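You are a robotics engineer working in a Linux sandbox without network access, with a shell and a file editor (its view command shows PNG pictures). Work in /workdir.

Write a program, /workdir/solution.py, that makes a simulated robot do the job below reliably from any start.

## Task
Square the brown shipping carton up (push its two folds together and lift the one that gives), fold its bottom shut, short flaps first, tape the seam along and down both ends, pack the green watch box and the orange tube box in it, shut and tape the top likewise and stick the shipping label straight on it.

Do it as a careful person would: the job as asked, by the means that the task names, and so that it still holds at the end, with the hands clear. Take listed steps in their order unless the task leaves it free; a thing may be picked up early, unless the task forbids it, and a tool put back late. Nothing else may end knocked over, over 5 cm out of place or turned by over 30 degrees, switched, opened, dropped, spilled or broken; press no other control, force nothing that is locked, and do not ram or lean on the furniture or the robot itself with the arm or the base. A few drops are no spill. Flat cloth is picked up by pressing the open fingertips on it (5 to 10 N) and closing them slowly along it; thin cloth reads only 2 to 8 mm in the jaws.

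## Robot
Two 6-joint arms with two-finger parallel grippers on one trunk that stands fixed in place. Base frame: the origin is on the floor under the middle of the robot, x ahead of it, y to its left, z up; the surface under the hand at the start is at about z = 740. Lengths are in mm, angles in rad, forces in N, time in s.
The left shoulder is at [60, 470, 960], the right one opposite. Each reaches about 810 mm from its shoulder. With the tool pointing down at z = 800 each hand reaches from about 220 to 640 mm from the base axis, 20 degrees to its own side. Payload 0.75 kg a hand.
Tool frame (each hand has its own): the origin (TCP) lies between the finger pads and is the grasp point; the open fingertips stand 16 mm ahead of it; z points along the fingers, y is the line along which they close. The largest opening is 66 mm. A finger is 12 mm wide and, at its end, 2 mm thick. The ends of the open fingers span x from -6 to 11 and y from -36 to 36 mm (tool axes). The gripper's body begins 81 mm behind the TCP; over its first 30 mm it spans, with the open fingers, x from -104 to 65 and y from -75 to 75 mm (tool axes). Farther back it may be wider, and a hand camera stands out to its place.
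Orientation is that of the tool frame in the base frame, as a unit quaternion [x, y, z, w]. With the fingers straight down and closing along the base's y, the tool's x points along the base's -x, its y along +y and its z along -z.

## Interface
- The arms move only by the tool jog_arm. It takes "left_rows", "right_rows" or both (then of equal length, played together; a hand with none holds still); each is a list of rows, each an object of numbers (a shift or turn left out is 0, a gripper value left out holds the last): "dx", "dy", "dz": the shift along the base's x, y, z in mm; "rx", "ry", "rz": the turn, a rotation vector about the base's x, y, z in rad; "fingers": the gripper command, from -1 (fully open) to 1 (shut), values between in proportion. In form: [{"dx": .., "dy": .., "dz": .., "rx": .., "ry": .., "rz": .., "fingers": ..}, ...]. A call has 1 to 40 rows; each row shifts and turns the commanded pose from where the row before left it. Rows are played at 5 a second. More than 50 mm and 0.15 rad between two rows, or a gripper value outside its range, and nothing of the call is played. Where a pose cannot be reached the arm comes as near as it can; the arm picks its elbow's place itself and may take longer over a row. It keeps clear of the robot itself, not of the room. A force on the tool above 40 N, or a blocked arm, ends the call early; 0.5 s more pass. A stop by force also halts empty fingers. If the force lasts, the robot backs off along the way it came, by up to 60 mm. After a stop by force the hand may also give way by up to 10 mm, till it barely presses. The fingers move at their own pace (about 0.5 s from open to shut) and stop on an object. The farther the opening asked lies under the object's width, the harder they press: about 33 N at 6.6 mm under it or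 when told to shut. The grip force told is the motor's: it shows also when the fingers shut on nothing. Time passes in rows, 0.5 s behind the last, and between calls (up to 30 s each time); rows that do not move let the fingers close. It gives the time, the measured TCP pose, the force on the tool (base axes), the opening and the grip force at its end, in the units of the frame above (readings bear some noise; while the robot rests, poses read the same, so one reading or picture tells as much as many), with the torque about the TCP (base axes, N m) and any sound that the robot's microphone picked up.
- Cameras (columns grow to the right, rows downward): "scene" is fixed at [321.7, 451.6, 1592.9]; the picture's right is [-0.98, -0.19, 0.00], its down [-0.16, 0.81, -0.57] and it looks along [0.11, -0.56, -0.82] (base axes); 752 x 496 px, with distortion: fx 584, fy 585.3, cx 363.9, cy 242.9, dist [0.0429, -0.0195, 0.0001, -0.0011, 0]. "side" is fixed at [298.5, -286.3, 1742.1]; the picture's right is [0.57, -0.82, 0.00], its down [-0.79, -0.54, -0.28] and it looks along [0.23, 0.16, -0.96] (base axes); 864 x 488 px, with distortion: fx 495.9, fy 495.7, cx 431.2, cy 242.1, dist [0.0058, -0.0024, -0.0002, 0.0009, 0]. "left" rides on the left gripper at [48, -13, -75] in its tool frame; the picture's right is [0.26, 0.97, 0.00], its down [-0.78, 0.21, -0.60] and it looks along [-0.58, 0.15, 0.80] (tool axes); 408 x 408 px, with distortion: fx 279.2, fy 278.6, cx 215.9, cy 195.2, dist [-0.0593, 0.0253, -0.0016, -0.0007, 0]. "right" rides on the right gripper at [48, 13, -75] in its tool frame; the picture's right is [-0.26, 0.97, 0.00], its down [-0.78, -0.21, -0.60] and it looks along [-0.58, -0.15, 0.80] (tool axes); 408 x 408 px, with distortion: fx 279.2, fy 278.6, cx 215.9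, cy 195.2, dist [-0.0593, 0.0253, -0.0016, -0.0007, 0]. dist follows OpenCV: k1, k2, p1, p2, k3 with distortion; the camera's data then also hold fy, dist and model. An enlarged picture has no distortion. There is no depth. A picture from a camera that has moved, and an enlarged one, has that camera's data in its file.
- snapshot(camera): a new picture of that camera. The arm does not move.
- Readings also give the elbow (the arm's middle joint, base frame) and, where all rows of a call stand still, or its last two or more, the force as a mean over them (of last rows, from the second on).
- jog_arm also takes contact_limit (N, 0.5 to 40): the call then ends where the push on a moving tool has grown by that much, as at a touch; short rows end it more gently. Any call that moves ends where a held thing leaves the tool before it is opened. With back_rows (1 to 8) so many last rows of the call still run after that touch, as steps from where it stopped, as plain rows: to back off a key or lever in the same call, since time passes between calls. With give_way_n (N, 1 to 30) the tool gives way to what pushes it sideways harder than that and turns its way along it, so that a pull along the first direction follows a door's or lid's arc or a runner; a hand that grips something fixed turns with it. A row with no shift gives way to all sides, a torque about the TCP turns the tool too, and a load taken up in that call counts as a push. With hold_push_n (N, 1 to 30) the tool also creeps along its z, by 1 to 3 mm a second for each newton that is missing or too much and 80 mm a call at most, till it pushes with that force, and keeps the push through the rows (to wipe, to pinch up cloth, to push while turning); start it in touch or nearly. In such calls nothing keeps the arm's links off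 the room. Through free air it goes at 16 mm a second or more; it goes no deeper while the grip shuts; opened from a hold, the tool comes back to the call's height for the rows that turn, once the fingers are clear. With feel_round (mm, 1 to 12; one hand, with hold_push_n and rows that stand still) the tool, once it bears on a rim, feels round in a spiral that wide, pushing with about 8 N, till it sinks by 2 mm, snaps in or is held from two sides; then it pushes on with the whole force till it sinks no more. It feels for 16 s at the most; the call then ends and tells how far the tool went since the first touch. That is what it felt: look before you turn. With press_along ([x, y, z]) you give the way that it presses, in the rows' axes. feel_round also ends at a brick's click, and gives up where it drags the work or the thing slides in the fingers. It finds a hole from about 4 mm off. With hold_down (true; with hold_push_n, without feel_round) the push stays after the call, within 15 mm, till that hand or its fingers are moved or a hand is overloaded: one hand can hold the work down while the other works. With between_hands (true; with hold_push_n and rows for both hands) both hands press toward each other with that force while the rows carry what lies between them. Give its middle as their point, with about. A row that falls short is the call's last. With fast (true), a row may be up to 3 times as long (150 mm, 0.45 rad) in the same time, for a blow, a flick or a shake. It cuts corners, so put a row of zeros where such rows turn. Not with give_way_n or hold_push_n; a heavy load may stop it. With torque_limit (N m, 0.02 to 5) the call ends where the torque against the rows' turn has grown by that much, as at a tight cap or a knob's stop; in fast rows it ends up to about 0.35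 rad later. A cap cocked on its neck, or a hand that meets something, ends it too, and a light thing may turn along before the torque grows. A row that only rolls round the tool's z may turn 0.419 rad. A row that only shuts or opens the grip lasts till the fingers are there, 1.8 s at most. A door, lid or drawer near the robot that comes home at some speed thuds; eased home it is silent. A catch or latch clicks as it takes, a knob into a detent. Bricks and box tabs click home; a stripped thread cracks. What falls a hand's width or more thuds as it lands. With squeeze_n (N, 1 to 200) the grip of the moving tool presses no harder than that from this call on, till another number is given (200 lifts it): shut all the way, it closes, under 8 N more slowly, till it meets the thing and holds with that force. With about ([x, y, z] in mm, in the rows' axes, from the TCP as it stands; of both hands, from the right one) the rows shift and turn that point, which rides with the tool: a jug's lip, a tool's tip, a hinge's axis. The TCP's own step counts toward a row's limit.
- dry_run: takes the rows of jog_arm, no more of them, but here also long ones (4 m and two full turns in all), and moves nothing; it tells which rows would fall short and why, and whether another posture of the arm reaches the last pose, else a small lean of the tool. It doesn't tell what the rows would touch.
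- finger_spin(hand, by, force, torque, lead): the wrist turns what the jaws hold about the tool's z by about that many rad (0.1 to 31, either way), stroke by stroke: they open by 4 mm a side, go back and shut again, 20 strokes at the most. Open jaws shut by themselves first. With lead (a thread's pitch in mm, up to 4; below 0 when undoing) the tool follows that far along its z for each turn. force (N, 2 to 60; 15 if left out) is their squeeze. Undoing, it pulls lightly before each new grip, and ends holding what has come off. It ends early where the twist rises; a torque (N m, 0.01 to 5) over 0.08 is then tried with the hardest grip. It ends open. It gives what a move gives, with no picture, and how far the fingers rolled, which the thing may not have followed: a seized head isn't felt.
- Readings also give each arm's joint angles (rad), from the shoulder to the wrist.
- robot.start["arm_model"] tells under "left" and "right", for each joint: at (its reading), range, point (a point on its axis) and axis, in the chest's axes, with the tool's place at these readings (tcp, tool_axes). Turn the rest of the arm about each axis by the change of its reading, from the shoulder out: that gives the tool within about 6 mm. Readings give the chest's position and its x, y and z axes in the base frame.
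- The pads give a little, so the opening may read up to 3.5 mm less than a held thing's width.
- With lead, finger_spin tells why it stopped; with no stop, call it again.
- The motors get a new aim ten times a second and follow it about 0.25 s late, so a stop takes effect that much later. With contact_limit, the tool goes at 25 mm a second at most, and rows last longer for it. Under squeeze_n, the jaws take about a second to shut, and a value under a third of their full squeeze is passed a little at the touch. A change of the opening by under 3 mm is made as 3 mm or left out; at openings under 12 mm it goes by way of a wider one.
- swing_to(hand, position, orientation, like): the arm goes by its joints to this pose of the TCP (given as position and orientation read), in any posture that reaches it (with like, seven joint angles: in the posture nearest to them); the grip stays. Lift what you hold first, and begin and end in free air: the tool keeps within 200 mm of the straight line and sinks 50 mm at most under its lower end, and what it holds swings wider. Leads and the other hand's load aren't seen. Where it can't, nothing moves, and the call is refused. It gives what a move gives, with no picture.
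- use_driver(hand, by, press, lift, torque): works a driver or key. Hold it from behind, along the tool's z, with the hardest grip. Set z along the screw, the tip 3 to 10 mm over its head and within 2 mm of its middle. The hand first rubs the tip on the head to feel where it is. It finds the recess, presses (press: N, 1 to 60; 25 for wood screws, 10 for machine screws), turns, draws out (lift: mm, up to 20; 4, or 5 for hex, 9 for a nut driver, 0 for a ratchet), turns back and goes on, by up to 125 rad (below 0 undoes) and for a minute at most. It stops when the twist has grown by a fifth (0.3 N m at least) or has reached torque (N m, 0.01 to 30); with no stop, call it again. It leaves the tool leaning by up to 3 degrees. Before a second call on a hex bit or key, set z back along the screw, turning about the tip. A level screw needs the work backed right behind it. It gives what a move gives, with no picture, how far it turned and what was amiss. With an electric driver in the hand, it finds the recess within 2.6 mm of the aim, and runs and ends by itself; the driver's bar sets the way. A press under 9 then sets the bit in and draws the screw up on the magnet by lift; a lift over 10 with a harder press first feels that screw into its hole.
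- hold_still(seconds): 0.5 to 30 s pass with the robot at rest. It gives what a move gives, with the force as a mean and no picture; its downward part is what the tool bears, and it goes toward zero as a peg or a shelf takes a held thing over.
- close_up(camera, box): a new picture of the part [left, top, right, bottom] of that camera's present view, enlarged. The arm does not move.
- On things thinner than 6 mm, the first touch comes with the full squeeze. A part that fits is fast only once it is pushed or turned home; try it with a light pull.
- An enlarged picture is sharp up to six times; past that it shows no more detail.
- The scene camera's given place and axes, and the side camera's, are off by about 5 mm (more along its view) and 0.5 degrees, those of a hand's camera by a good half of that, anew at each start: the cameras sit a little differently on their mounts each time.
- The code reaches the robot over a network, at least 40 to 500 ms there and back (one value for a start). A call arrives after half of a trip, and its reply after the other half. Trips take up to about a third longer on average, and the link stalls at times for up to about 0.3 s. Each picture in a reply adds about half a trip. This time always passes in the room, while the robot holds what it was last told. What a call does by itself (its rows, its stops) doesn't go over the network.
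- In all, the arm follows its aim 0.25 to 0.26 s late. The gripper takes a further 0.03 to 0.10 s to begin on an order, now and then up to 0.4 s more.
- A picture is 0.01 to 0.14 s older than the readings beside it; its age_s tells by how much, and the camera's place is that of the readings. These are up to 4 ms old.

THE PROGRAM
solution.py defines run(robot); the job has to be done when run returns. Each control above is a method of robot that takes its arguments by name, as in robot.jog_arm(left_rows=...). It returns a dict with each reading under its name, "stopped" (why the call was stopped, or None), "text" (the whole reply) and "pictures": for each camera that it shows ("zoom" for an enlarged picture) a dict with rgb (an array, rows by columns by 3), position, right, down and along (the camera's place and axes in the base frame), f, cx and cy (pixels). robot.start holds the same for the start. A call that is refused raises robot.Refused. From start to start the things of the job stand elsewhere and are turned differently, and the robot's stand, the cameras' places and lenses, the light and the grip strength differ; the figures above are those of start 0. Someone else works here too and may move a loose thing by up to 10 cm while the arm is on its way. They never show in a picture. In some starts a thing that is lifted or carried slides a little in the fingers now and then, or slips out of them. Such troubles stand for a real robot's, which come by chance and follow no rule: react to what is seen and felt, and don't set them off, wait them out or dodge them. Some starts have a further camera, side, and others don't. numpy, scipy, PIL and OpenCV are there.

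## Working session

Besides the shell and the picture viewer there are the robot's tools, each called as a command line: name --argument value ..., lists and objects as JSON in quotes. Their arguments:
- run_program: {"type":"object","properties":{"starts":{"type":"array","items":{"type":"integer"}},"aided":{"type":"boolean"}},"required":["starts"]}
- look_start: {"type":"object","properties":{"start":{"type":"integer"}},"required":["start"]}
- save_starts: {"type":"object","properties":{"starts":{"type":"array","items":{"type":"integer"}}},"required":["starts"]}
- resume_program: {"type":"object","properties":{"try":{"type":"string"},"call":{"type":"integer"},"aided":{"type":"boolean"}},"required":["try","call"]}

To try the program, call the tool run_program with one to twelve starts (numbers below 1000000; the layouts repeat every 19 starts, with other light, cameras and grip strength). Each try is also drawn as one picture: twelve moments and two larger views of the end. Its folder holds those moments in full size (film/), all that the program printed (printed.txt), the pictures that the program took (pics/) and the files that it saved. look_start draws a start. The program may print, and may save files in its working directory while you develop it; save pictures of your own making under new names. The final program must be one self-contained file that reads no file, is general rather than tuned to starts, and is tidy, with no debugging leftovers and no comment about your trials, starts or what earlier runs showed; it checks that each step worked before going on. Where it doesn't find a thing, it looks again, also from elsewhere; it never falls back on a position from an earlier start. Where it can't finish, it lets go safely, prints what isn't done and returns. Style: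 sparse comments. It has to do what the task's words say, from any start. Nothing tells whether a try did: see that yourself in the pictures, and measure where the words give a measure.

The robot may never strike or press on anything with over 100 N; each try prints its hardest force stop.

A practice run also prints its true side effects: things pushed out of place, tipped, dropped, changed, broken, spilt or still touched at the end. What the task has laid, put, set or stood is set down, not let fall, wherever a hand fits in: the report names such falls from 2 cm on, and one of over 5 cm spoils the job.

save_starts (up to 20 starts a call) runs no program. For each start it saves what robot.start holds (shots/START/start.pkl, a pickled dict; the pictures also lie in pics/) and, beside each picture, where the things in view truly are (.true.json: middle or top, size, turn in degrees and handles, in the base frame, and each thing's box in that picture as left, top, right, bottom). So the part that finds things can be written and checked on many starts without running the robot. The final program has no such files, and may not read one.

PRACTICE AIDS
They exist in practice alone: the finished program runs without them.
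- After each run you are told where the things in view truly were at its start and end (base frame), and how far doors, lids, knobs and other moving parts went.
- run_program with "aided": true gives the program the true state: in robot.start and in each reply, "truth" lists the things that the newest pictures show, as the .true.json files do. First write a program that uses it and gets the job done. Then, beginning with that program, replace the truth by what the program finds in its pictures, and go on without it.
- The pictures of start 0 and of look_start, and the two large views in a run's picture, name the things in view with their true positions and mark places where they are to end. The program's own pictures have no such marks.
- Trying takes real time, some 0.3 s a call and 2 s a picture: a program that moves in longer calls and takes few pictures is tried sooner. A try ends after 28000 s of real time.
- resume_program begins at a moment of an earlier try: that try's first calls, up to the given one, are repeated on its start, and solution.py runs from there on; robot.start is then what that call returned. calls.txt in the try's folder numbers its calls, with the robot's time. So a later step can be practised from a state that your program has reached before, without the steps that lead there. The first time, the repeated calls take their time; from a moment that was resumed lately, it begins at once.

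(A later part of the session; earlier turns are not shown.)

```bash
cd /workdir; ls; wc -l src/*.py
```

```text
__pycache__
dev
pics
runs
shots
solution.py
src
start0
v
   121 src/00_geometry.py
   321 src/10_motion.py
   136 src/20_body.py
    75 src/25_things.py
   268 src/28_sight.py
   153 src/30_flat.py
   106 src/50_hands.py
   189 src/55_survey.py
   312 src/60_square.py
   144 src/65_shut.py
   172 src/70_tape.py
   240 src/75_pack.py
   100 src/80_label.py
    56 src/85_job.py
    13 src/90_run.py
  2406 total
```

```bash
cd /workdir; cat src/00_geometry.py src/10_motion.py
```

```text
import contextlib
import copy
import functools
import math
import re
import numpy as np
import cv2
from scipy.ndimage import map_coordinates
from scipy.optimize import least_squares
from scipy.sparse.csgraph import dijkstra
from scipy.spatial.transform import Rotation

TABLE = 740.0
X, Y, Z = np.eye(3)
HANDS = ('left', 'right')
OPEN, SHUT = -1.0, 1.0
rad = math.radians


class Trouble(Exception):
    pass


def vec(*a):
    return np.array(a, float)


def norm(v):
    return float(np.linalg.norm(v))


def unit(v):
    return np.asarray(v, float) / norm(v)


def rot(v):
    return cv2.Rodrigues(np.asarray(v, float))[0]


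def unrot(R):
    return Rotation.from_matrix(R).as_rotvec()


def rot_y(a):
    c, s = math.cos(a), math.sin(a)
    return np.array([[c, 0, s], [0, 1, 0], [-s, 0, c]])


def rot_z(a):
    c, s = math.cos(a), math.sin(a)
    return np.array([[c, -s, 0], [s, c, 0], [0, 0, 1]])


def wrap(a):
    return (a + math.pi) % (2 * math.pi) - math.pi


def frame(z, y):
    """Tool axes with the fingers along z, closing as nearly along y as they can."""
    z = unit(z)
    y = unit(np.asarray(y, float) - z * np.dot(y, z))
    return np.column_stack([np.cross(y, z), y, z])


def pointing(d, pitch):
    return unit(d) * math.cos(rad(pitch)) - Z * math.sin(rad(pitch))


def chisel(d, pitch, flip=1):
    """Tool axes that point along d, pitch degrees down, with one finger above the other."""
    return frame(pointing(d, pitch), flip * pointing(d, pitch - 90))


def fork(d, pitch, flip=1):
    """Likewise with the fingers side by side; unflipped, the hand's camera is underneath."""
    return frame(pointing(d, pitch), flip * np.cross(Z, unit(d)))


def with_point(tip, P, R):
    """The pose that has this point of the tool at P."""
    return P - R @ tip, R


class Camera:
    def __init__(self, pic):
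        self.rgb = pic.get('rgb')
        self.pos = np.array(pic['position'], float)
        u, _, v = np.linalg.svd(np.column_stack([pic['right'], pic['down'], pic['along']]))
        self.R = u @ v
        self.K = np.array([[pic['f'], 0, pic['cx']], [0, pic.get('fy', pic['f']), pic['cy']], [0, 0, 1.0]])
        self.dist = np.array(pic.get('dist', np.zeros(5)), float)

    def at(self, pos, R):
        c = Camera.__new__(Camera)
        c.__dict__.update(self.__dict__, pos=pos, R=R)
        return c

    def project(self, P):
        c = (np.asarray(P, float) - self.pos) @ self.R
        z = np.maximum(c[..., 2], 1e-3)
        x, y = np.clip(c[..., 0] / z, -3, 3), np.clip(c[..., 1] / z, -3, 3)
        k1, k2, p1, p2, k3 = self.dist
        r2 = np.minimum(x * x + y * y, 1.5)
        s = 1 + r2 * (k1 + r2 * (k2 + r2 * k3))
        u = x * s + 2 * p1 * x * y + p2 * (r2 + 2 * x * x)
        v = y * s + p1 * (r2 + 2 * y * y) + 2 * p2 * x * y
        return np.stack([u * self.K[0, 0] + self.K[0, 2], v * self.K[1, 1] + self.K[1, 2]], -1)

    def rays(self, uv):
        uv = np.asarray(uv, float)
        n = cv2.undistortPoints(uv.reshape(-1, 1, 2), self.K, self.dist).reshape(-1, 2)
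        d = np.c_[n, np.ones(len(n))] @ self.R.T
        return (d / np.linalg.norm(d, axis=1, keepdims=True)).reshape(uv.shape[:-1] + (3,))

    def on_level(self, uv, z):
        d = self.rays(uv)
        return self.pos + d * ((z - self.pos[2]) / d[..., 2])[..., None]

    def inside(self, uv, margin=0):
        h, w = self.rgb.shape[:2]
        return (uv.min(-1) >= margin) & (uv[..., 0] <= w - 1 - margin) & (uv[..., 1] <= h - 1 - margin)


class Arm:
    """One arm. Poses are true ones: the readings corrected by err, which the cameras find."""
    UPPER, FORE, HAND = vec(59.55, 0, 300), 300.0, 199.8
    LOW = vec(-3.05, -1.81, 0.035, -3.05, -1.83, -3.05)
    HIGH = vec(3.05, 1.22, 3.10, 3.05, 2.19, 3.05)
    STIFF = vec(80, 480, 400, 65, 85, 15) * 1000  # N mm a rad
    FRICTION = vec(1.7, 10.5, 5, 2.7, 3.3, 2) / 1000

    def __init__(self, name, start):
        self.name = name
        self.side = side = 1 if name == 'left' else -1
        self.shoulder = np.array(start['chest position']) + vec(60, 470 * side, 0)
        self.sign = vec(-side, 1, 1, -side, 1, -side)
        self.err = np.zeros(17)  # joint offsets, base shift, base tilt, camera shift, camera turn
        self.slack = np.zeros(6)
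        self.tip = np.zeros(3)  # the point of the tool that presses
        self.let_go()
        self.read(start)
        self.resync()
        if name in start.get('pictures', {}):
            self.lens = Camera(start['pictures'][name])
            p, R = self.chain(self.q)[:2]
            self.mount = R.T @ (self.lens.pos - p), R.T @ self.lens.R

    def read(self, reply):
        n = self.name
        q = np.array(reply[n + '_joint angles'])[[0, 1, 3, 4, 5, 6]]
        self.q = self.joints(np.array(reply[n + '_position']), Rotation.from_quat(reply[n + '_orientation']).as_matrix(), q)[0]
        if abs(self.q - q).max() > 0.02:
            self.q = q
        self.force = np.array(reply[n + '_force'])
        self.opening, self.squeeze = reply[n + '_opening'], reply[n + '_grip_force']

    def take(self, parts):
        """From now on the hand carries these solids, given in its own frame."""
        self.held, self.width = parts, self.opening

    def let_go(self):
        self.held, self.width = solids(), 0.0
        self.weight = 0.0, np.zeros(3)  # of what it holds, and where that bears

    def resync(self):
        self.bias = np.zeros(6)
        self.aim = self.chain(self.q + self.sag(self.q) + self.FRICTION * self.slack)[:2]
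        self.goal_q, self.load = self.q.copy(), np.zeros(3)

    def chain(self, q):
        a = q * self.sign
        R = rot_z(a[0]) @ rot_y(a[1])
        elbow = self.shoulder + R @ self.UPPER
        R = R @ rot_y(a[2])
        wrist = elbow + R[:, 2] * self.FORE
        R = R @ rot_z(a[3]) @ rot_y(a[4]) @ rot_z(a[5])
        return wrist + R[:, 2] * self.HAND, R, elbow, wrist

    def sag(self, q):
        p, R, elbow, wrist = self.chain(q)
        out = rot_z(q[0] * self.sign[0])[:, 0]
        hand = p + R @ vec(-15, 0, -100) - wrist
        moment = np.cross(hand, -Z) @ unit(wrist - elbow) * self.sign[3]
        return vec(0, -4 - 0.029 * (wrist - self.shoulder) @ out,
                   5.7 - 0.047 * (wrist - elbow) @ out - 0.033 * hand @ out, -0.067 * moment, 0, 0) / 1000

    def jacobian(self, q, tip):
        points = [p + R @ tip for p, R, _, _ in map(self.chain, q + np.vstack([np.zeros(6), 1e-4 * np.eye(6)]))]
        return (np.array(points[1:]) - points[0]).T / 1e-4

    def joints(self, p, R, near):
        """Joint angles for a pose, nearest to near, and the room left to their limits (rad)."""
        d = p - R[:, 2] * self.HAND - self.shoulder
        upper, slant = norm(self.UPPER), math.atan2(self.UPPER[0], self.UPPER[2])
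        c = (d @ d - upper ** 2 - self.FORE ** 2) / (2 * upper * self.FORE)
        bend = math.acos(min(1, max(-1, c)))
        a0 = math.atan2(d[1], d[0])
        a1 = math.atan2(math.hypot(d[0], d[1]), d[2]) - slant
        a1 -= math.atan2(self.FORE * math.sin(bend), upper + self.FORE * math.cos(bend))
        M = (rot_z(a0) @ rot_y(a1 + bend + slant)).T @ R
        both = [self.sign * vec(a0, a1, bend + slant, math.atan2(s * M[1, 2], s * M[0, 2]),
                                s * math.acos(min(1, max(-1, M[2, 2]))), math.atan2(s * M[2, 1], -s * M[2, 0]))
                for s in (1, -1)]
        q = min((near + wrap(q - near) for q in both), key=lambda q: abs(q - near).sum() + 2 * (q[4] * near[4] < 0))
        return q, min((q - self.LOW).min(), (self.HIGH - q).min(), 2 * (1 - c))

    def place(self, q, err=None):
        e = self.err if err is None else err
        p, R = self.chain(q + e[:6])[:2]
        B = rot([e[9], e[10], 0])
        return B @ (p - self.shoulder) + self.shoulder + e[6:9], B @ R

    def solve(self, p, R, near=None):
        e = self.err
        B = rot([e[9], e[10], 0]).T
        near = self.goal_q if near is None else near
        q, room = self.joints(B @ (p - self.shoulder - e[6:9]) + self.shoulder, B @ R, near + e[:6])
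        q = q - e[:6]
        return q, min(room, (q - self.LOW).min(), (self.HIGH - q).min())

    def shifted(self, q, d):
        """The posture with the TCP shifted by d and the wrist's joints as they are."""
        q, p = q.copy(), self.place(q)[0] + d
        for _ in range(6):
            q[:3] += np.linalg.solve(self.jacobian(q, 0 * Z)[:, :3], p - self.place(q)[0])
        return q

    def trace(self, poses, q):
        """Follows the poses from posture q: the least room to a limit or to a straight wrist (rad), and the last posture."""
        least = 1.0
        for (p0, R0), (p1, R1) in zip(poses[:1] + poses, poses):
            r = unrot(R1 @ R0.T)
            n = math.ceil(max(norm(p1 - p0) / 60, norm(r) / 0.25, 0.5))
            for t in np.arange(1, n + 1) / n:
                q, room = self.solve(p0 + t * (p1 - p0), rot(t * r) @ R0, q)
                least = min(least, room, abs(q[4] + self.err[4]) - 0.25, abs(q[4]) - 0.2)
        return least, q

    def postures(self, poses):
        """The two postures in which these poses can be begun, each with its room."""
        q = self.solve(*poses[0], vec(0, 0.3, 1.3, 0, 1.2, 0))[0]
        other = self.solve(*poses[0], np.r_[q[:3], wrap(q[3] + math.pi), -q[4], wrap(q[5] + math.pi)])[0]
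        return [(q, self.trace(poses, q)[0]) for q in (q, other)]

    def posture(self, poses):
        return max(self.postures(poses), key=lambda t: min(t[1], 0.12) - 0.04 * (t[0][4] < 0))

    def camera(self, q, err=None):
        e = self.err if err is None else err
        p, R = self.place(q, e)
        return p + R @ (self.mount[0] + e[11:14]), R @ rot(e[14:17]) @ self.mount[1]

    @property
    def pose(self):
        return self.place(self.q)

    @property
    def goal(self):
        return self.place(self.goal_q)

    @property
    def point(self):
        return self.pose[0] + self.pose[1] @ self.tip

    @property
    def lag(self):
        return self.goal[0] + self.goal[1] @ self.tip - self.point

    def more(self, axes=np.eye(3), most=20):
        """The load that would make up the tip's present lag along these axes."""
        A = np.atleast_2d(axes)
        J = self.jacobian(self.q, self.tip)
        f = self.load + A.T @ A @ np.linalg.inv(J / self.STIFF @ J.T + 0.2 * np.eye(3)) @ A.T @ A @ self.lag
        along = A.T @ A @ f
        return f - along * max(0, 1 - most / max(norm(along), 1e-6))

    def lead(self, q, load):
        strain = sum(f @ self.jacobian(q, at) for f, at in ((load, self.tip), (self.weight[0] * Z, self.weight[1])) if f.any()) / self.STIFF
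        return self.sag(q) + self.FRICTION * self.slack + strain

    def row(self, q, load):
        """The jog row that brings the joints to q, with their sag and friction made up for."""
        self.slack = np.clip(self.slack + (q - self.goal_q) / 0.002, -1, 1)
        self.bias *= math.exp(-abs(q - self.goal_q).max() / 0.5)
        p, R = self.chain(q + self.lead(q, load) + self.bias)[:2]
        d, r = p - self.aim[0], unrot(R @ self.aim[1].T)
        k = min(1, 49 / max(norm(d), 1), 0.147 / max(norm(r), 0.01))
        self.aim = self.aim[0] + k * d, rot(k * r) @ self.aim[1]
        self.goal_q, self.load = q, load
        return dict(zip(('dx', 'dy', 'dz', 'rx', 'ry', 'rz'), map(float, k * np.r_[d, r])))


class Rig:
    def __init__(self, robot):
        self.robot = robot
        self.arms = {h: Arm(h, robot.start) for h in HANDS}
        self.left, self.right = self.arms['left'], self.arms['right']
        self.fixed = {n: Camera(p) for n, p in robot.start.get('pictures', {}).items() if n not in HANDS}
        self.fixed_err = {n: np.zeros(6) for n in self.fixed}
        self.sounds = []

    def heard(self, reply):
        self.sounds += [word for line in reply.get('text', '').split('\n') if line.startswith('heard') for word in re.findall('rip|snap', line)]
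        if 'left_position' in reply:
            for arm in self.arms.values():
                arm.read(reply)
        return reply

    def play(self, joints, grips=None, loads=None, ramp=3, **options):
        """joints: arm -> joint angles row by row; grips: arm -> gripper value; loads: arm -> force to press with."""
        n = max(map(len, joints.values()))
        share = np.minimum(1, np.arange(1, n + 1) / min(n, ramp))[:, None]
        loads = {arm: (loads or {}).get(arm, arm.load) for arm in joints}
        loads = {arm: f if np.ndim(f) == 2 else arm.load + share * (f - arm.load) for arm, f in loads.items()}
        for first in range(0, n, 40):
            rows = {}
            for arm, qs in joints.items():
                grip = np.broadcast_to((grips or {}).get(arm, np.nan), n)
                rows[arm.name + '_rows'] = [
                    dict(arm.row(qs[min(i, len(qs) - 1)], loads[arm][i]), **({} if np.isnan(grip[i]) else {'fingers': float(grip[i])}))
                    for i in range(first, min(n, first + 40))]
            reply = self.heard(self.robot.jog_arm(**rows, **options))
            why = reply['stopped'] or ('out of reach' if 'out of reach' in reply['text'] else None)
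            if why:
                for arm in self.arms.values():
                    if arm in joints or 'now the measured' in why:
                        arm.resync()
            self.check_loads()
            if why:
                return why
        return None

    def check_loads(self):
        for arm in self.arms.values():
            if arm.opening < 0.4 * arm.width - 0.3:
                arm.let_go()
                raise Trouble('something slipped out of the %s hand' % arm.name)

    def move(self, ways, grips=None, loads=None, step=30, turn=0.1, rest=0, **options):
        """ways: arm -> poses (p, R), joined by straight lines; the arms' lists run in step. A load is one force, or one a pose."""
        at, ends = {arm: arm.goal for arm in ways}, [0]
        joints = {arm: [arm.goal_q] for arm in ways}
        for i in range(max(map(len, ways.values()))):
            legs = {}
            for arm, way in ways.items():
                p, R = (old if new is None else new for old, new in zip(at[arm], way[min(i, len(way) - 1)]))
                legs[arm] = at[arm], p - at[arm][0], unrot(R @ at[arm][1].T)
                at[arm] = np.asarray(p, float), R
            n = max(math.ceil(max(norm(d) / step, norm(r) / turn, 0.01) - 1e-6) for _, d, r in legs.values())
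            for arm, ((p, R), d, r) in legs.items():
                for t in np.arange(1, n + 1) / n:
                    q, room = arm.solve(p + t * d, rot(t * r) @ R, joints[arm][-1])
                    if room < 0:
                        raise Trouble('the %s hand cannot reach %s' % (arm.name, np.round(p + t * d)))
                    joints[arm].append(q)
            ends.append(ends[-1] + n)
        rows = np.arange(1, ends[-1] + rest + 1)
        loads = {arm: f if np.ndim(f) == 1 else np.column_stack([np.interp(rows, ends, c) for c in np.vstack([arm.load, f]).T])
                 for arm, f in (loads or {}).items()}
        return self.play({arm: qs[1:] + qs[-1:] * rest for arm, qs in joints.items()}, grips, loads, **options)

    def go(self, arm, p=None, R=None, grip=None, **options):
        return self.move({arm: [(p, R)]}, None if grip is None else {arm: grip}, **options)

    def shift(self, arm, d, **options):
        return self.go(arm, arm.goal[0] + d, **options)

    def sweep(self, arm, way, grip=None):
        """way: joint angles, joined by straight lines in joint space."""
        grips, joints, q0 = None if grip is None else {arm: grip}, [], arm.goal_q

        def towards(a, b):
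            fine = [arm.chain(a + (b - a) * t)[:2] for t in np.linspace(0, 1, 9)]
            n = max(max(norm(v[0] - u[0]) / 38, norm(unrot(v[1] @ u[1].T)) / 0.125) for u, v in zip(fine, fine[1:]))
            n = max(1, math.ceil(max(8 * n, abs(b - a).max() / 0.2)))
            return [a + (b - a) * t for t in np.arange(1, n + 1) / n]

        for q1 in way:
            if q0[4] * q1[4] < 0:
                straight = q0 + (q1 - q0) * q0[4] / (q0[4] - q1[4])
                bent = vec(0, 0, 0, 0, math.copysign(0.28, q0[4]), 0)
                why = self.play({arm: joints + towards(q0, straight + bent)}, grips) or self.swing(arm, straight - bent)
                if why:
                    return why
                joints, q0 = [], straight - bent
            joints += towards(q0, q1)
            q0 = q1
        return self.play({arm: joints}, grips)

    def swing(self, arm, q):
        """Goes to q by the joints: the only way through the straight wrist."""
        arm.slack = np.clip(arm.slack + (q - arm.goal_q) / 0.002, -1, 1)
        aimed = q + arm.lead(q, arm.load) + arm.bias
        p, R = arm.chain(aimed)[:2]
        try:
            reply = self.heard(self.robot.swing_to(hand=arm.name, position=p.tolist(), orientation=Rotation.from_matrix(R).as_quat().tolist(),
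                                                   like=np.insert(aimed, 2, 0).tolist()))
        except self.robot.Refused as why:
            raise Trouble('the %s wrist cannot swing over (%s)' % (arm.name, why))
        arm.aim, arm.goal_q = (p, R), q
        if reply['stopped']:
            arm.resync()
        self.check_loads()
        return reply['stopped']

    def settle(self, *arms, within=1.2, tries=3):
        """In free air: close in on the goal."""
        for _ in range(tries):
            off = [a for a in arms if norm(a.pose[0] - a.goal[0]) > within]
            if not off:
                break
            goals = {a: [a.goal_q] for a in off}
            for a in off:
                aimed = a.joints(*a.aim, a.q)[0]
                a.bias = aimed - a.q - a.lead(a.q, a.load)
                a.goal_q = a.q.copy()
            self.play(goals)

    def look(self, name):
        """A picture, with its camera at the true place."""
        cam = Camera(self.heard(self.robot.snapshot(camera=name))['pictures'][name])
        if name in HANDS:
            arm = self.arms[name]
            R = cam.R @ arm.mount[1].T
            cam.q = arm.joints(cam.pos - R @ arm.mount[0], R, arm.q)[0]
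            return cam.at(*arm.camera(cam.q))
        return self.corrected(name, cam)

    def corrected(self, name, cam, err=None):
        e, given = self.fixed_err[name] if err is None else err, getattr(cam, 'given', cam)
        cam = cam.at(given.pos + e[:3], rot(e[3:]) @ given.R)
        cam.given = given
        return cam

    def zoom(self, name, P, half):
        """An enlarged picture from a fixed camera of half mm around P."""
        cam = self.corrected(name, self.fixed[name])
        h, w = cam.rgb.shape[:2]
        s = min(half * cam.K[0, 0] / norm(P - cam.pos), h / 2)
        u, v = np.clip(cam.project(P), s, (w - s, h - s))
        box = [int(u - s), int(v - s), int(u + s), int(v + s)]
        return self.corrected(name, Camera(self.heard(self.robot.close_up(camera=name, box=box))['pictures']['zoom']))
```

```bash
cd /workdir; cat src/20_body.py src/25_things.py src/50_hands.py
```

```text
def corners(x, y, z):
    return np.array([(a, b, c) for a in x for b in y for c in z], float)


def solids(*shapes):
    """Convex solids, each as its eight corners and its three axes."""
    return np.array([np.vstack([points, np.eye(3)]) for points in shapes]).reshape(-1, 11, 3)


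def placed(parts, p, R):
    parts = parts @ R.T
    parts[:, :8] += p
    return parts


def block(centre, R, size):
    return placed(solids(corners(*np.outer(size, (-0.5, 0.5)))), centre, R)


def above(parts, z):
    parts = parts.copy()
    parts[:, :8, 2] = np.maximum(parts[:, :8, 2], z)
    return parts


def gaps(A, B, far=60.0):
    """The distance, or a little less, from each solid of A to the nearest of B; below 0 they overlap."""
    low_a, high_a, low_b, high_b = A[:, None, :8].min(2), A[:, None, :8].max(2), B[:, :8].min(1), B[:, :8].max(1)
    rough = np.minimum(far, np.linalg.norm(np.maximum(0, np.maximum(low_a - high_b, low_b - high_a)), axis=-1))
    i, j = np.nonzero(rough < far)
    if len(i):
        a, b = A[i], B[j]
        across = np.cross(a[:, 8:, None], b[:, None, 8:]).reshape(-1, 9, 3) + 1e-7
        axes = np.concatenate([a[:, 8:], b[:, 8:], across / np.linalg.norm(across, axis=-1, keepdims=True)], 1)
        pa, pb = axes @ a[:, :8].transpose(0, 2, 1), axes @ b[:, :8].transpose(0, 2, 1)
        apart = np.maximum(pa.min(2) - pb.max(2), pb.min(2) - pa.max(2)).max(1)
        rough[i, j] = np.where(rough[i, j] > 0, np.maximum(apart, rough[i, j]), apart)
    return np.minimum(far, rough.min(1, initial=far))


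FINGER_CUTS = [corners((-w, w), (0, t), (z,)) for z, w, t in ((16, 6, 2), (-8, 14, 17), (-32, 22, 32), (-81, 32, 38))]
FINGER = [np.vstack(pair) for pair in zip(FINGER_CUTS, FINGER_CUTS[1:])]
FINGERS = 2 * len(FINGER)


@functools.lru_cache(None)
def hand_solids(name, opening):
    """The fingers and the gripper's body in the tool frame."""
    side = 1 if name == 'left' else -1
    return solids(*[(piece + opening / 2 * Y) * (1, s, 1) for piece in FINGER for s in (1, -1)],
                  corners((-33, 33), (-75, 75), (-128, -81)), corners((33, 65), (-13 * side - 16, -13 * side + 16), (-111, -79)),
                  corners((-104, -33), (-30, 30), (-111, -85)), corners((-118, -33), (-30, 30), (-145, -111)),
                  corners((-35, 35), (-40, 40), (-228, -128)))


def arm_solids(arm, q=None, opening=None):
    """The hand, what it holds, the forearm and the upper arm."""
    q = arm.q if q is None else q
    elbow, wrist = arm.chain(q + arm.err[:6])[2:]
    side = rot_z(q[0] * arm.sign[0])[:, 1]
    hand = np.concatenate([hand_solids(arm.name, round(arm.opening if opening is None else opening)), arm.held])
    links = [block((a + b) / 2, frame(b - a, side), (w, w, norm(b - a) + 50)) for a, b, w in ((elbow, wrist, 80), (arm.shoulder, elbow, 120))]
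    return np.concatenate([placed(hand, *arm.place(q))] + links)


TRUNK = solids(corners((-300, 160), (-700, 700), (0, 845)),
               *[corners((-45, 165), (y - 105, y + 105), (0, 1000)) for y in (-470, 470)])


def clearance(arm, qs, things, opening=None, skip=0):
    """For each posture, the arm's distance from the things and its hand's from the trunk; skip leaves out the foremost solids."""
    parts = np.array([arm_solids(arm, q, gap) for q, gap in zip(qs, np.broadcast_to(opening, len(qs)))])
    return np.minimum(gaps(parts[:, skip:].reshape(-1, 11, 3), things).reshape(len(qs), -1).min(1),
                      gaps(parts[:, :-2].reshape(-1, 11, 3), TRUNK).reshape(len(qs), -1).min(1) - 10)


def find_way(arm, q0, q1, things, opening, margin):
    """Postures that lead from q0 to q1 clear of the things, or None."""
    weight = vec(500, 450, 350, 130, 200, 90)
    ends = np.minimum(margin, clearance(arm, [q0, q1], things, opening)) - 3

    def free(a, b):
        qs = a + np.linspace(0, 1, int(norm((b - a) * weight) / 22) + 3)[1:-1, None] * (b - a)
        need = np.minimum(*[end + margin / 190 * np.linalg.norm((qs - q) * weight, axis=1) for end, q in zip(ends, (q0, q1))])
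        return (clearance(arm, qs, things, opening) >= np.minimum(margin, need)).all()

    if free(q0, q1):
        return [q1]
    nodes, rng = [], np.random.default_rng(margin)
    low, high = arm.LOW + vec(0.1, 0.1, 0.5, 0.1, 2.15 if min(q0[4], q1[4]) > 0 else 0.1, 0.1), arm.HIGH - 0.1
    for q in (q0, q1):
        p, R = arm.place(q)
        home = unit((arm.shoulder - p) * (1, 1, 0))
        for d in (60 * Z, 140 * Z, 240 * Z, -70 * R[:, 2], 90 * (Z - R[:, 2]), 90 * (Z + home), 190 * (Z + home), 120 * home):
            node, room = arm.solve(p + d, R, q)
            nodes += [node] * int(room > 0.02)
    for spread in (0.15, 0.35, 0.7):
        mix = rng.uniform(0, 1, (40, 1))
        nodes += list(np.clip(q0 + mix * (q1 - q0) + rng.normal(0, spread, (40, 6)) - (0, spread, 0, 0, 0, 0), low, high))
        nodes = [q for q, gap in zip(nodes, clearance(arm, nodes, things, opening)) if gap > min(margin, ends.min() + 10)]
        points = np.array([q0, q1] + nodes)
        cost = np.linalg.norm((points[:, None] - points) * weight, axis=2) + 60
        cost[0, 1] = cost[1, 0] = 0
        known = set()
        for _ in range(150):
            before = dijkstra(cost, indices=1, return_predecessors=True)[1]
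            if before[0] < 0:
                break
            way = [0]
            while way[-1] != 1:
                way.append(before[way[-1]])
            for i, j in zip(way, way[1:]):
                if (i, j) not in known and not free(points[i], points[j]):
                    cost[i, j] = cost[j, i] = 0
                    break
                known.add((i, j))
            else:
                return list(points[way[1:]])
    return None


def paint(cam, parts, margin=0):
    """The pixels that these solids cover."""
    mask = np.zeros(cam.rgb.shape[:2], np.uint8)
    for P in parts[:, :8]:
        depth = (P - cam.pos) @ cam.R[:, 2] - 12
        if depth.max() > 0:
            A, B, a, b = P[depth > 0], P[depth <= 0], depth[depth > 0], depth[depth <= 0]
            t = (a[:, None] / (a[:, None] - b))[..., None]
            P = np.vstack([A, (A[:, None] + t * (B - A[:, None])).reshape(-1, 3)])
            c = (P - cam.pos) @ cam.R
            uv = c[:, :2] / c[:, 2:] * np.diag(cam.K)[:2] + cam.K[:2, 2]
            cv2.fillConvexPoly(mask, cv2.convexHull(np.round(uv).astype(np.int32)), 1)
    return cv2.dilate(mask, np.ones((2 * margin + 1,) * 2)) > 0


LONG, SHORT, HEIGHT, FLAP, CARD = 210.0, 150.0, 106.0, 76.0, 3.5
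SPAN = LONG + SHORT
FAR, LEFT, NEAR, RIGHT = range(4)


class Carton:
    """The opened carton. Its frame lies in the middle of the upper rim, x along the seam. Flap angles: 0 straight, 90 shut."""

    def __init__(self, p, R, skew=0.0, upper=(0, 0, 0, 0), lower=(0, 0, 0, 0)):
        self.p, self.R, self.skew = np.array(p, float), R, skew
        self.upper, self.lower = np.array(upper, float), np.array(lower, float)

    def but(self, **changes):
        return Carton(**{**self.__dict__, **changes})

    @property
    def yaw(self):
        return math.atan2(self.R[1, 0], self.R[0, 0])

    @property
    def pose(self):
        return vec(*self.p[:2], self.yaw)

    def moved(self, pose):
        return self.but(p=vec(*pose[:2], self.p[2]), R=rot_z(pose[2]))

    def solid(self):
        return block(self.at(0, 0, 2 - HEIGHT / 2), self.R, (LONG + 12, SHORT + 12, HEIGHT + 14))

    def at(self, *P):
        return self.p + self.R @ vec(*P)

    def heading(self, degrees):
        return self.R @ rot_z(rad(degrees))[:, 0]

    def hinge(self, side):
        """The middle of a wall's upper crease, its direction, the wall's outward normal and half its length."""
        across = self.heading(90 - self.skew)
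        arms = [self.R[:, 0] * LONG / 2, across * SHORT / 2, -self.R[:, 0] * LONG / 2, -across * SHORT / 2]
        along = unit(arms[(side + 1) % 4])
        return self.p + arms[side] - self.R[:, 2] * 4 * (side % 2 == 0), along, np.cross(along, self.R[:, 2]), norm(arms[(side + 1) % 4])

    def on_flap(self, side, angle, r, aside=0.0, off=CARD):
        """The point r from the crease and off from the inner face, and the flap's outward normal."""
        p, along, out, _ = self.hinge(side)
        c, s = math.cos(rad(angle)), math.sin(rad(angle))
        normal = c * out + s * self.R[:, 2]
        return p + r * (c * self.R[:, 2] - s * out) + aside * along + off * normal, normal

    def panels(self):
        """Solids for the four walls, the upper flaps and the lower flaps."""
        walls, flaps, up = [], [[], []], self.R[:, 2]
        for side in range(4):
            p, along, out, half = self.hinge(side)
            tall = HEIGHT - 8 * (side % 2 == 0)
            walls.append(block(p + (CARD * out - tall * up) / 2, frame(up, out), (2 * half, CARD, tall)))
            for end, angle, crease, way in ((0, self.upper[side], p, up), (1, self.lower[side], p - tall * up, -up)):
                c, s = math.cos(rad(angle)), math.sin(rad(angle))
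                d, normal = c * way - s * out, c * out + s * way
                flaps[end].append(block(crease + (FLAP * d + CARD * normal) / 2, frame(d, normal), (2 * half - 7, CARD, FLAP)))
        return np.concatenate(walls + flaps[0] + flaps[1])


# The tape gun in its own frame: lying on its side, x from the handle to the roller, z up.
ROLLER, ROLLER_RADIUS = vec(141.5, -50.5, 0), 12.0
GUN = solids(corners((-153, -27), (-30, -6), (-18, 18)), corners((-20, 90), (-47, 63), (-29, 29)), corners((90, 153), (-62, -20), (-29, 27)))

GOODS = {'green': vec(90, 55, 42), 'orange': vec(105, 38, 38)}
LABEL, FEEDER, BOARD = vec(114, 76), vec(118, 120, 75), vec(190, 160, 9)


def leaflet_solids(half=210):
    return solids(*[corners((x, 97), (-half, half), (0, z)) for x, z in ((-96, 50), (-63, 120), (-17, 190), (30, 265))])


TIP = vec(0, 0, 16)
WORK = grid((300, 580), (-380, 20), TABLE + 40, 57)
WEDGE = 33  # degrees between a finger's pad and its back


class Hands:
    """Moves that keep clear of the known things."""

    def __init__(self, robot):
        self.rig = Rig(robot)
        self.left, self.right = self.rig.left, self.rig.right
        self.things, self.poses, self.floors, self.grey = {}, {}, {}, {}
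        self.rng = np.random.default_rng(0)
        self.carton = self.carried = None
        self.tried = set()

    def around(self, arm, without=(), extra=()):
        parts = [solids()] + [s for name, s in self.things.items() if name not in without] + list(extra)
        if self.carton and 'carton' not in without:
            parts.append(self.carton.panels())
        if 'arm' not in without:
            parts.append(arm_solids(self.other(arm)))
        return np.concatenate(parts)

    def rate(self, arm, way, things, opening=None, skip=0, enough=20, at_end=solids()):
        """How much room a way leaves, in mm or the like, and the posture to begin it in."""
        q, room = arm.posture(way)
        if room < 0:
            return -100 + room, q
        qs = [q]
        for pose in way[1:]:
            qs.append(arm.solve(*pose, qs[-1])[0])
        return min(enough, 150 * room, clearance(arm, qs, things, opening, skip).min(), clearance(arm, qs[-1:], at_end, np.ravel(opening)[-1])[0]), q

    def best(self, arm, way_for, options, things, **how):
        """The earliest option whose way leaves ample room, else the roomiest: the room, the option, its way and its posture."""
        best, top = None, -1e9
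        for i, option in enumerate(options):
            way = way_for(*option)
            room, q = self.rate(arm, way, things, **how)
            score = room - 0.1 * i - 5 * (q[4] < 0) - 0.3 * abs(q - arm.goal_q).sum()
            if score > top:
                best, top = (room, option, way, q), score
            if top >= how.get('enough', 20) - 1 - 0.1 * i:
                break
        return best

    def choose(self, arm, way_for, options, things, least=2, **how):
        best = self.best(arm, way_for, options, things, **how)
        self.chosen(arm, way_for, best)
        if best[0] < least:
            raise Trouble('the %s hand has no room' % arm.name)
        return best[1:]

    def chosen(self, arm, way_for, best):
        pass

    def other(self, arm):
        return self.left if arm is self.right else self.right

    def travel(self, arm, q, grip=None):
        for _ in range(3):
            opening, things = arm.opening if grip is None else max(arm.opening, 33 * (1 - grip)), self.around(arm)
            way = next(filter(None, (find_way(arm, arm.goal_q, q, things, opening, margin) for margin in (28, 18, 10))), None)
            if way is None:
                raise Trouble('no free way for the %s hand' % arm.name)
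            why = self.rig.sweep(arm, way, grip)
            if not why and abs(arm.q - q).max() < 0.2:
                return
            if why and why != 'out of reach':
                break
        raise Trouble('the %s hand was held up (%s)' % (arm.name, why))

    def hold(self, arm, parts):
        p, R = arm.pose
        arm.take(placed(parts, -R.T @ p, R.T))

    def leave(self, arm, *shifts, grip=None, step=15):
        """Takes the load off and draws the hand away, nearer to its shoulder where it would be out of reach."""
        p, R = arm.goal
        way, home = [], unit((arm.shoulder - p) * (1, 1, 0))
        for d in shifts:
            way.append(next(((p + d + k * home, R) for k in range(0, 60, 4) if arm.solve(p + d + k * home, R)[1] > 0.005), (p, R)))
        self.rig.move({arm: way}, None if grip is None else {arm: grip}, {arm: 0 * Z}, step=step)

    def share(self, name, points, postures={}):
        """How many of the points a camera would see."""
        rig = self.rig
        if name in HANDS:
            arm = rig.arms[name]
            cam = arm.lens.at(*arm.camera(postures.get(arm, arm.q)))
        else:
            cam = rig.corrected(name, rig.fixed[name])
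        parts = np.concatenate([in_sight(arm, cam, postures.get(arm, arm.q)) for arm in rig.arms.values()])
        return np.mean(cam.inside(cam.project(points), 5) & ~hidden(cam.pos, points, parts))

    def park(self, arm, grip=None):
        """Out of the other arm's way and of the fixed cameras' sight."""
        postures = [arm.solve(vec(x, y * arm.side, z), fork(X, 90), vec(0, 0, 1.5, 0, 1.5, 0))[0]
                    for x, y, z in ((300, 380, 1080), (260, 300, 1120), (300, 560, 1080), (240, 700, 1100))]
        worth = [sum(self.share(name, WORK, {arm: q}) for name in self.rig.fixed) - 0.04 * i for i, q in enumerate(postures)]
        q = postures[np.argmax(worth)]
        if abs(q - arm.goal_q).max() > 0.01:
            self.travel(arm, q, grip)
```

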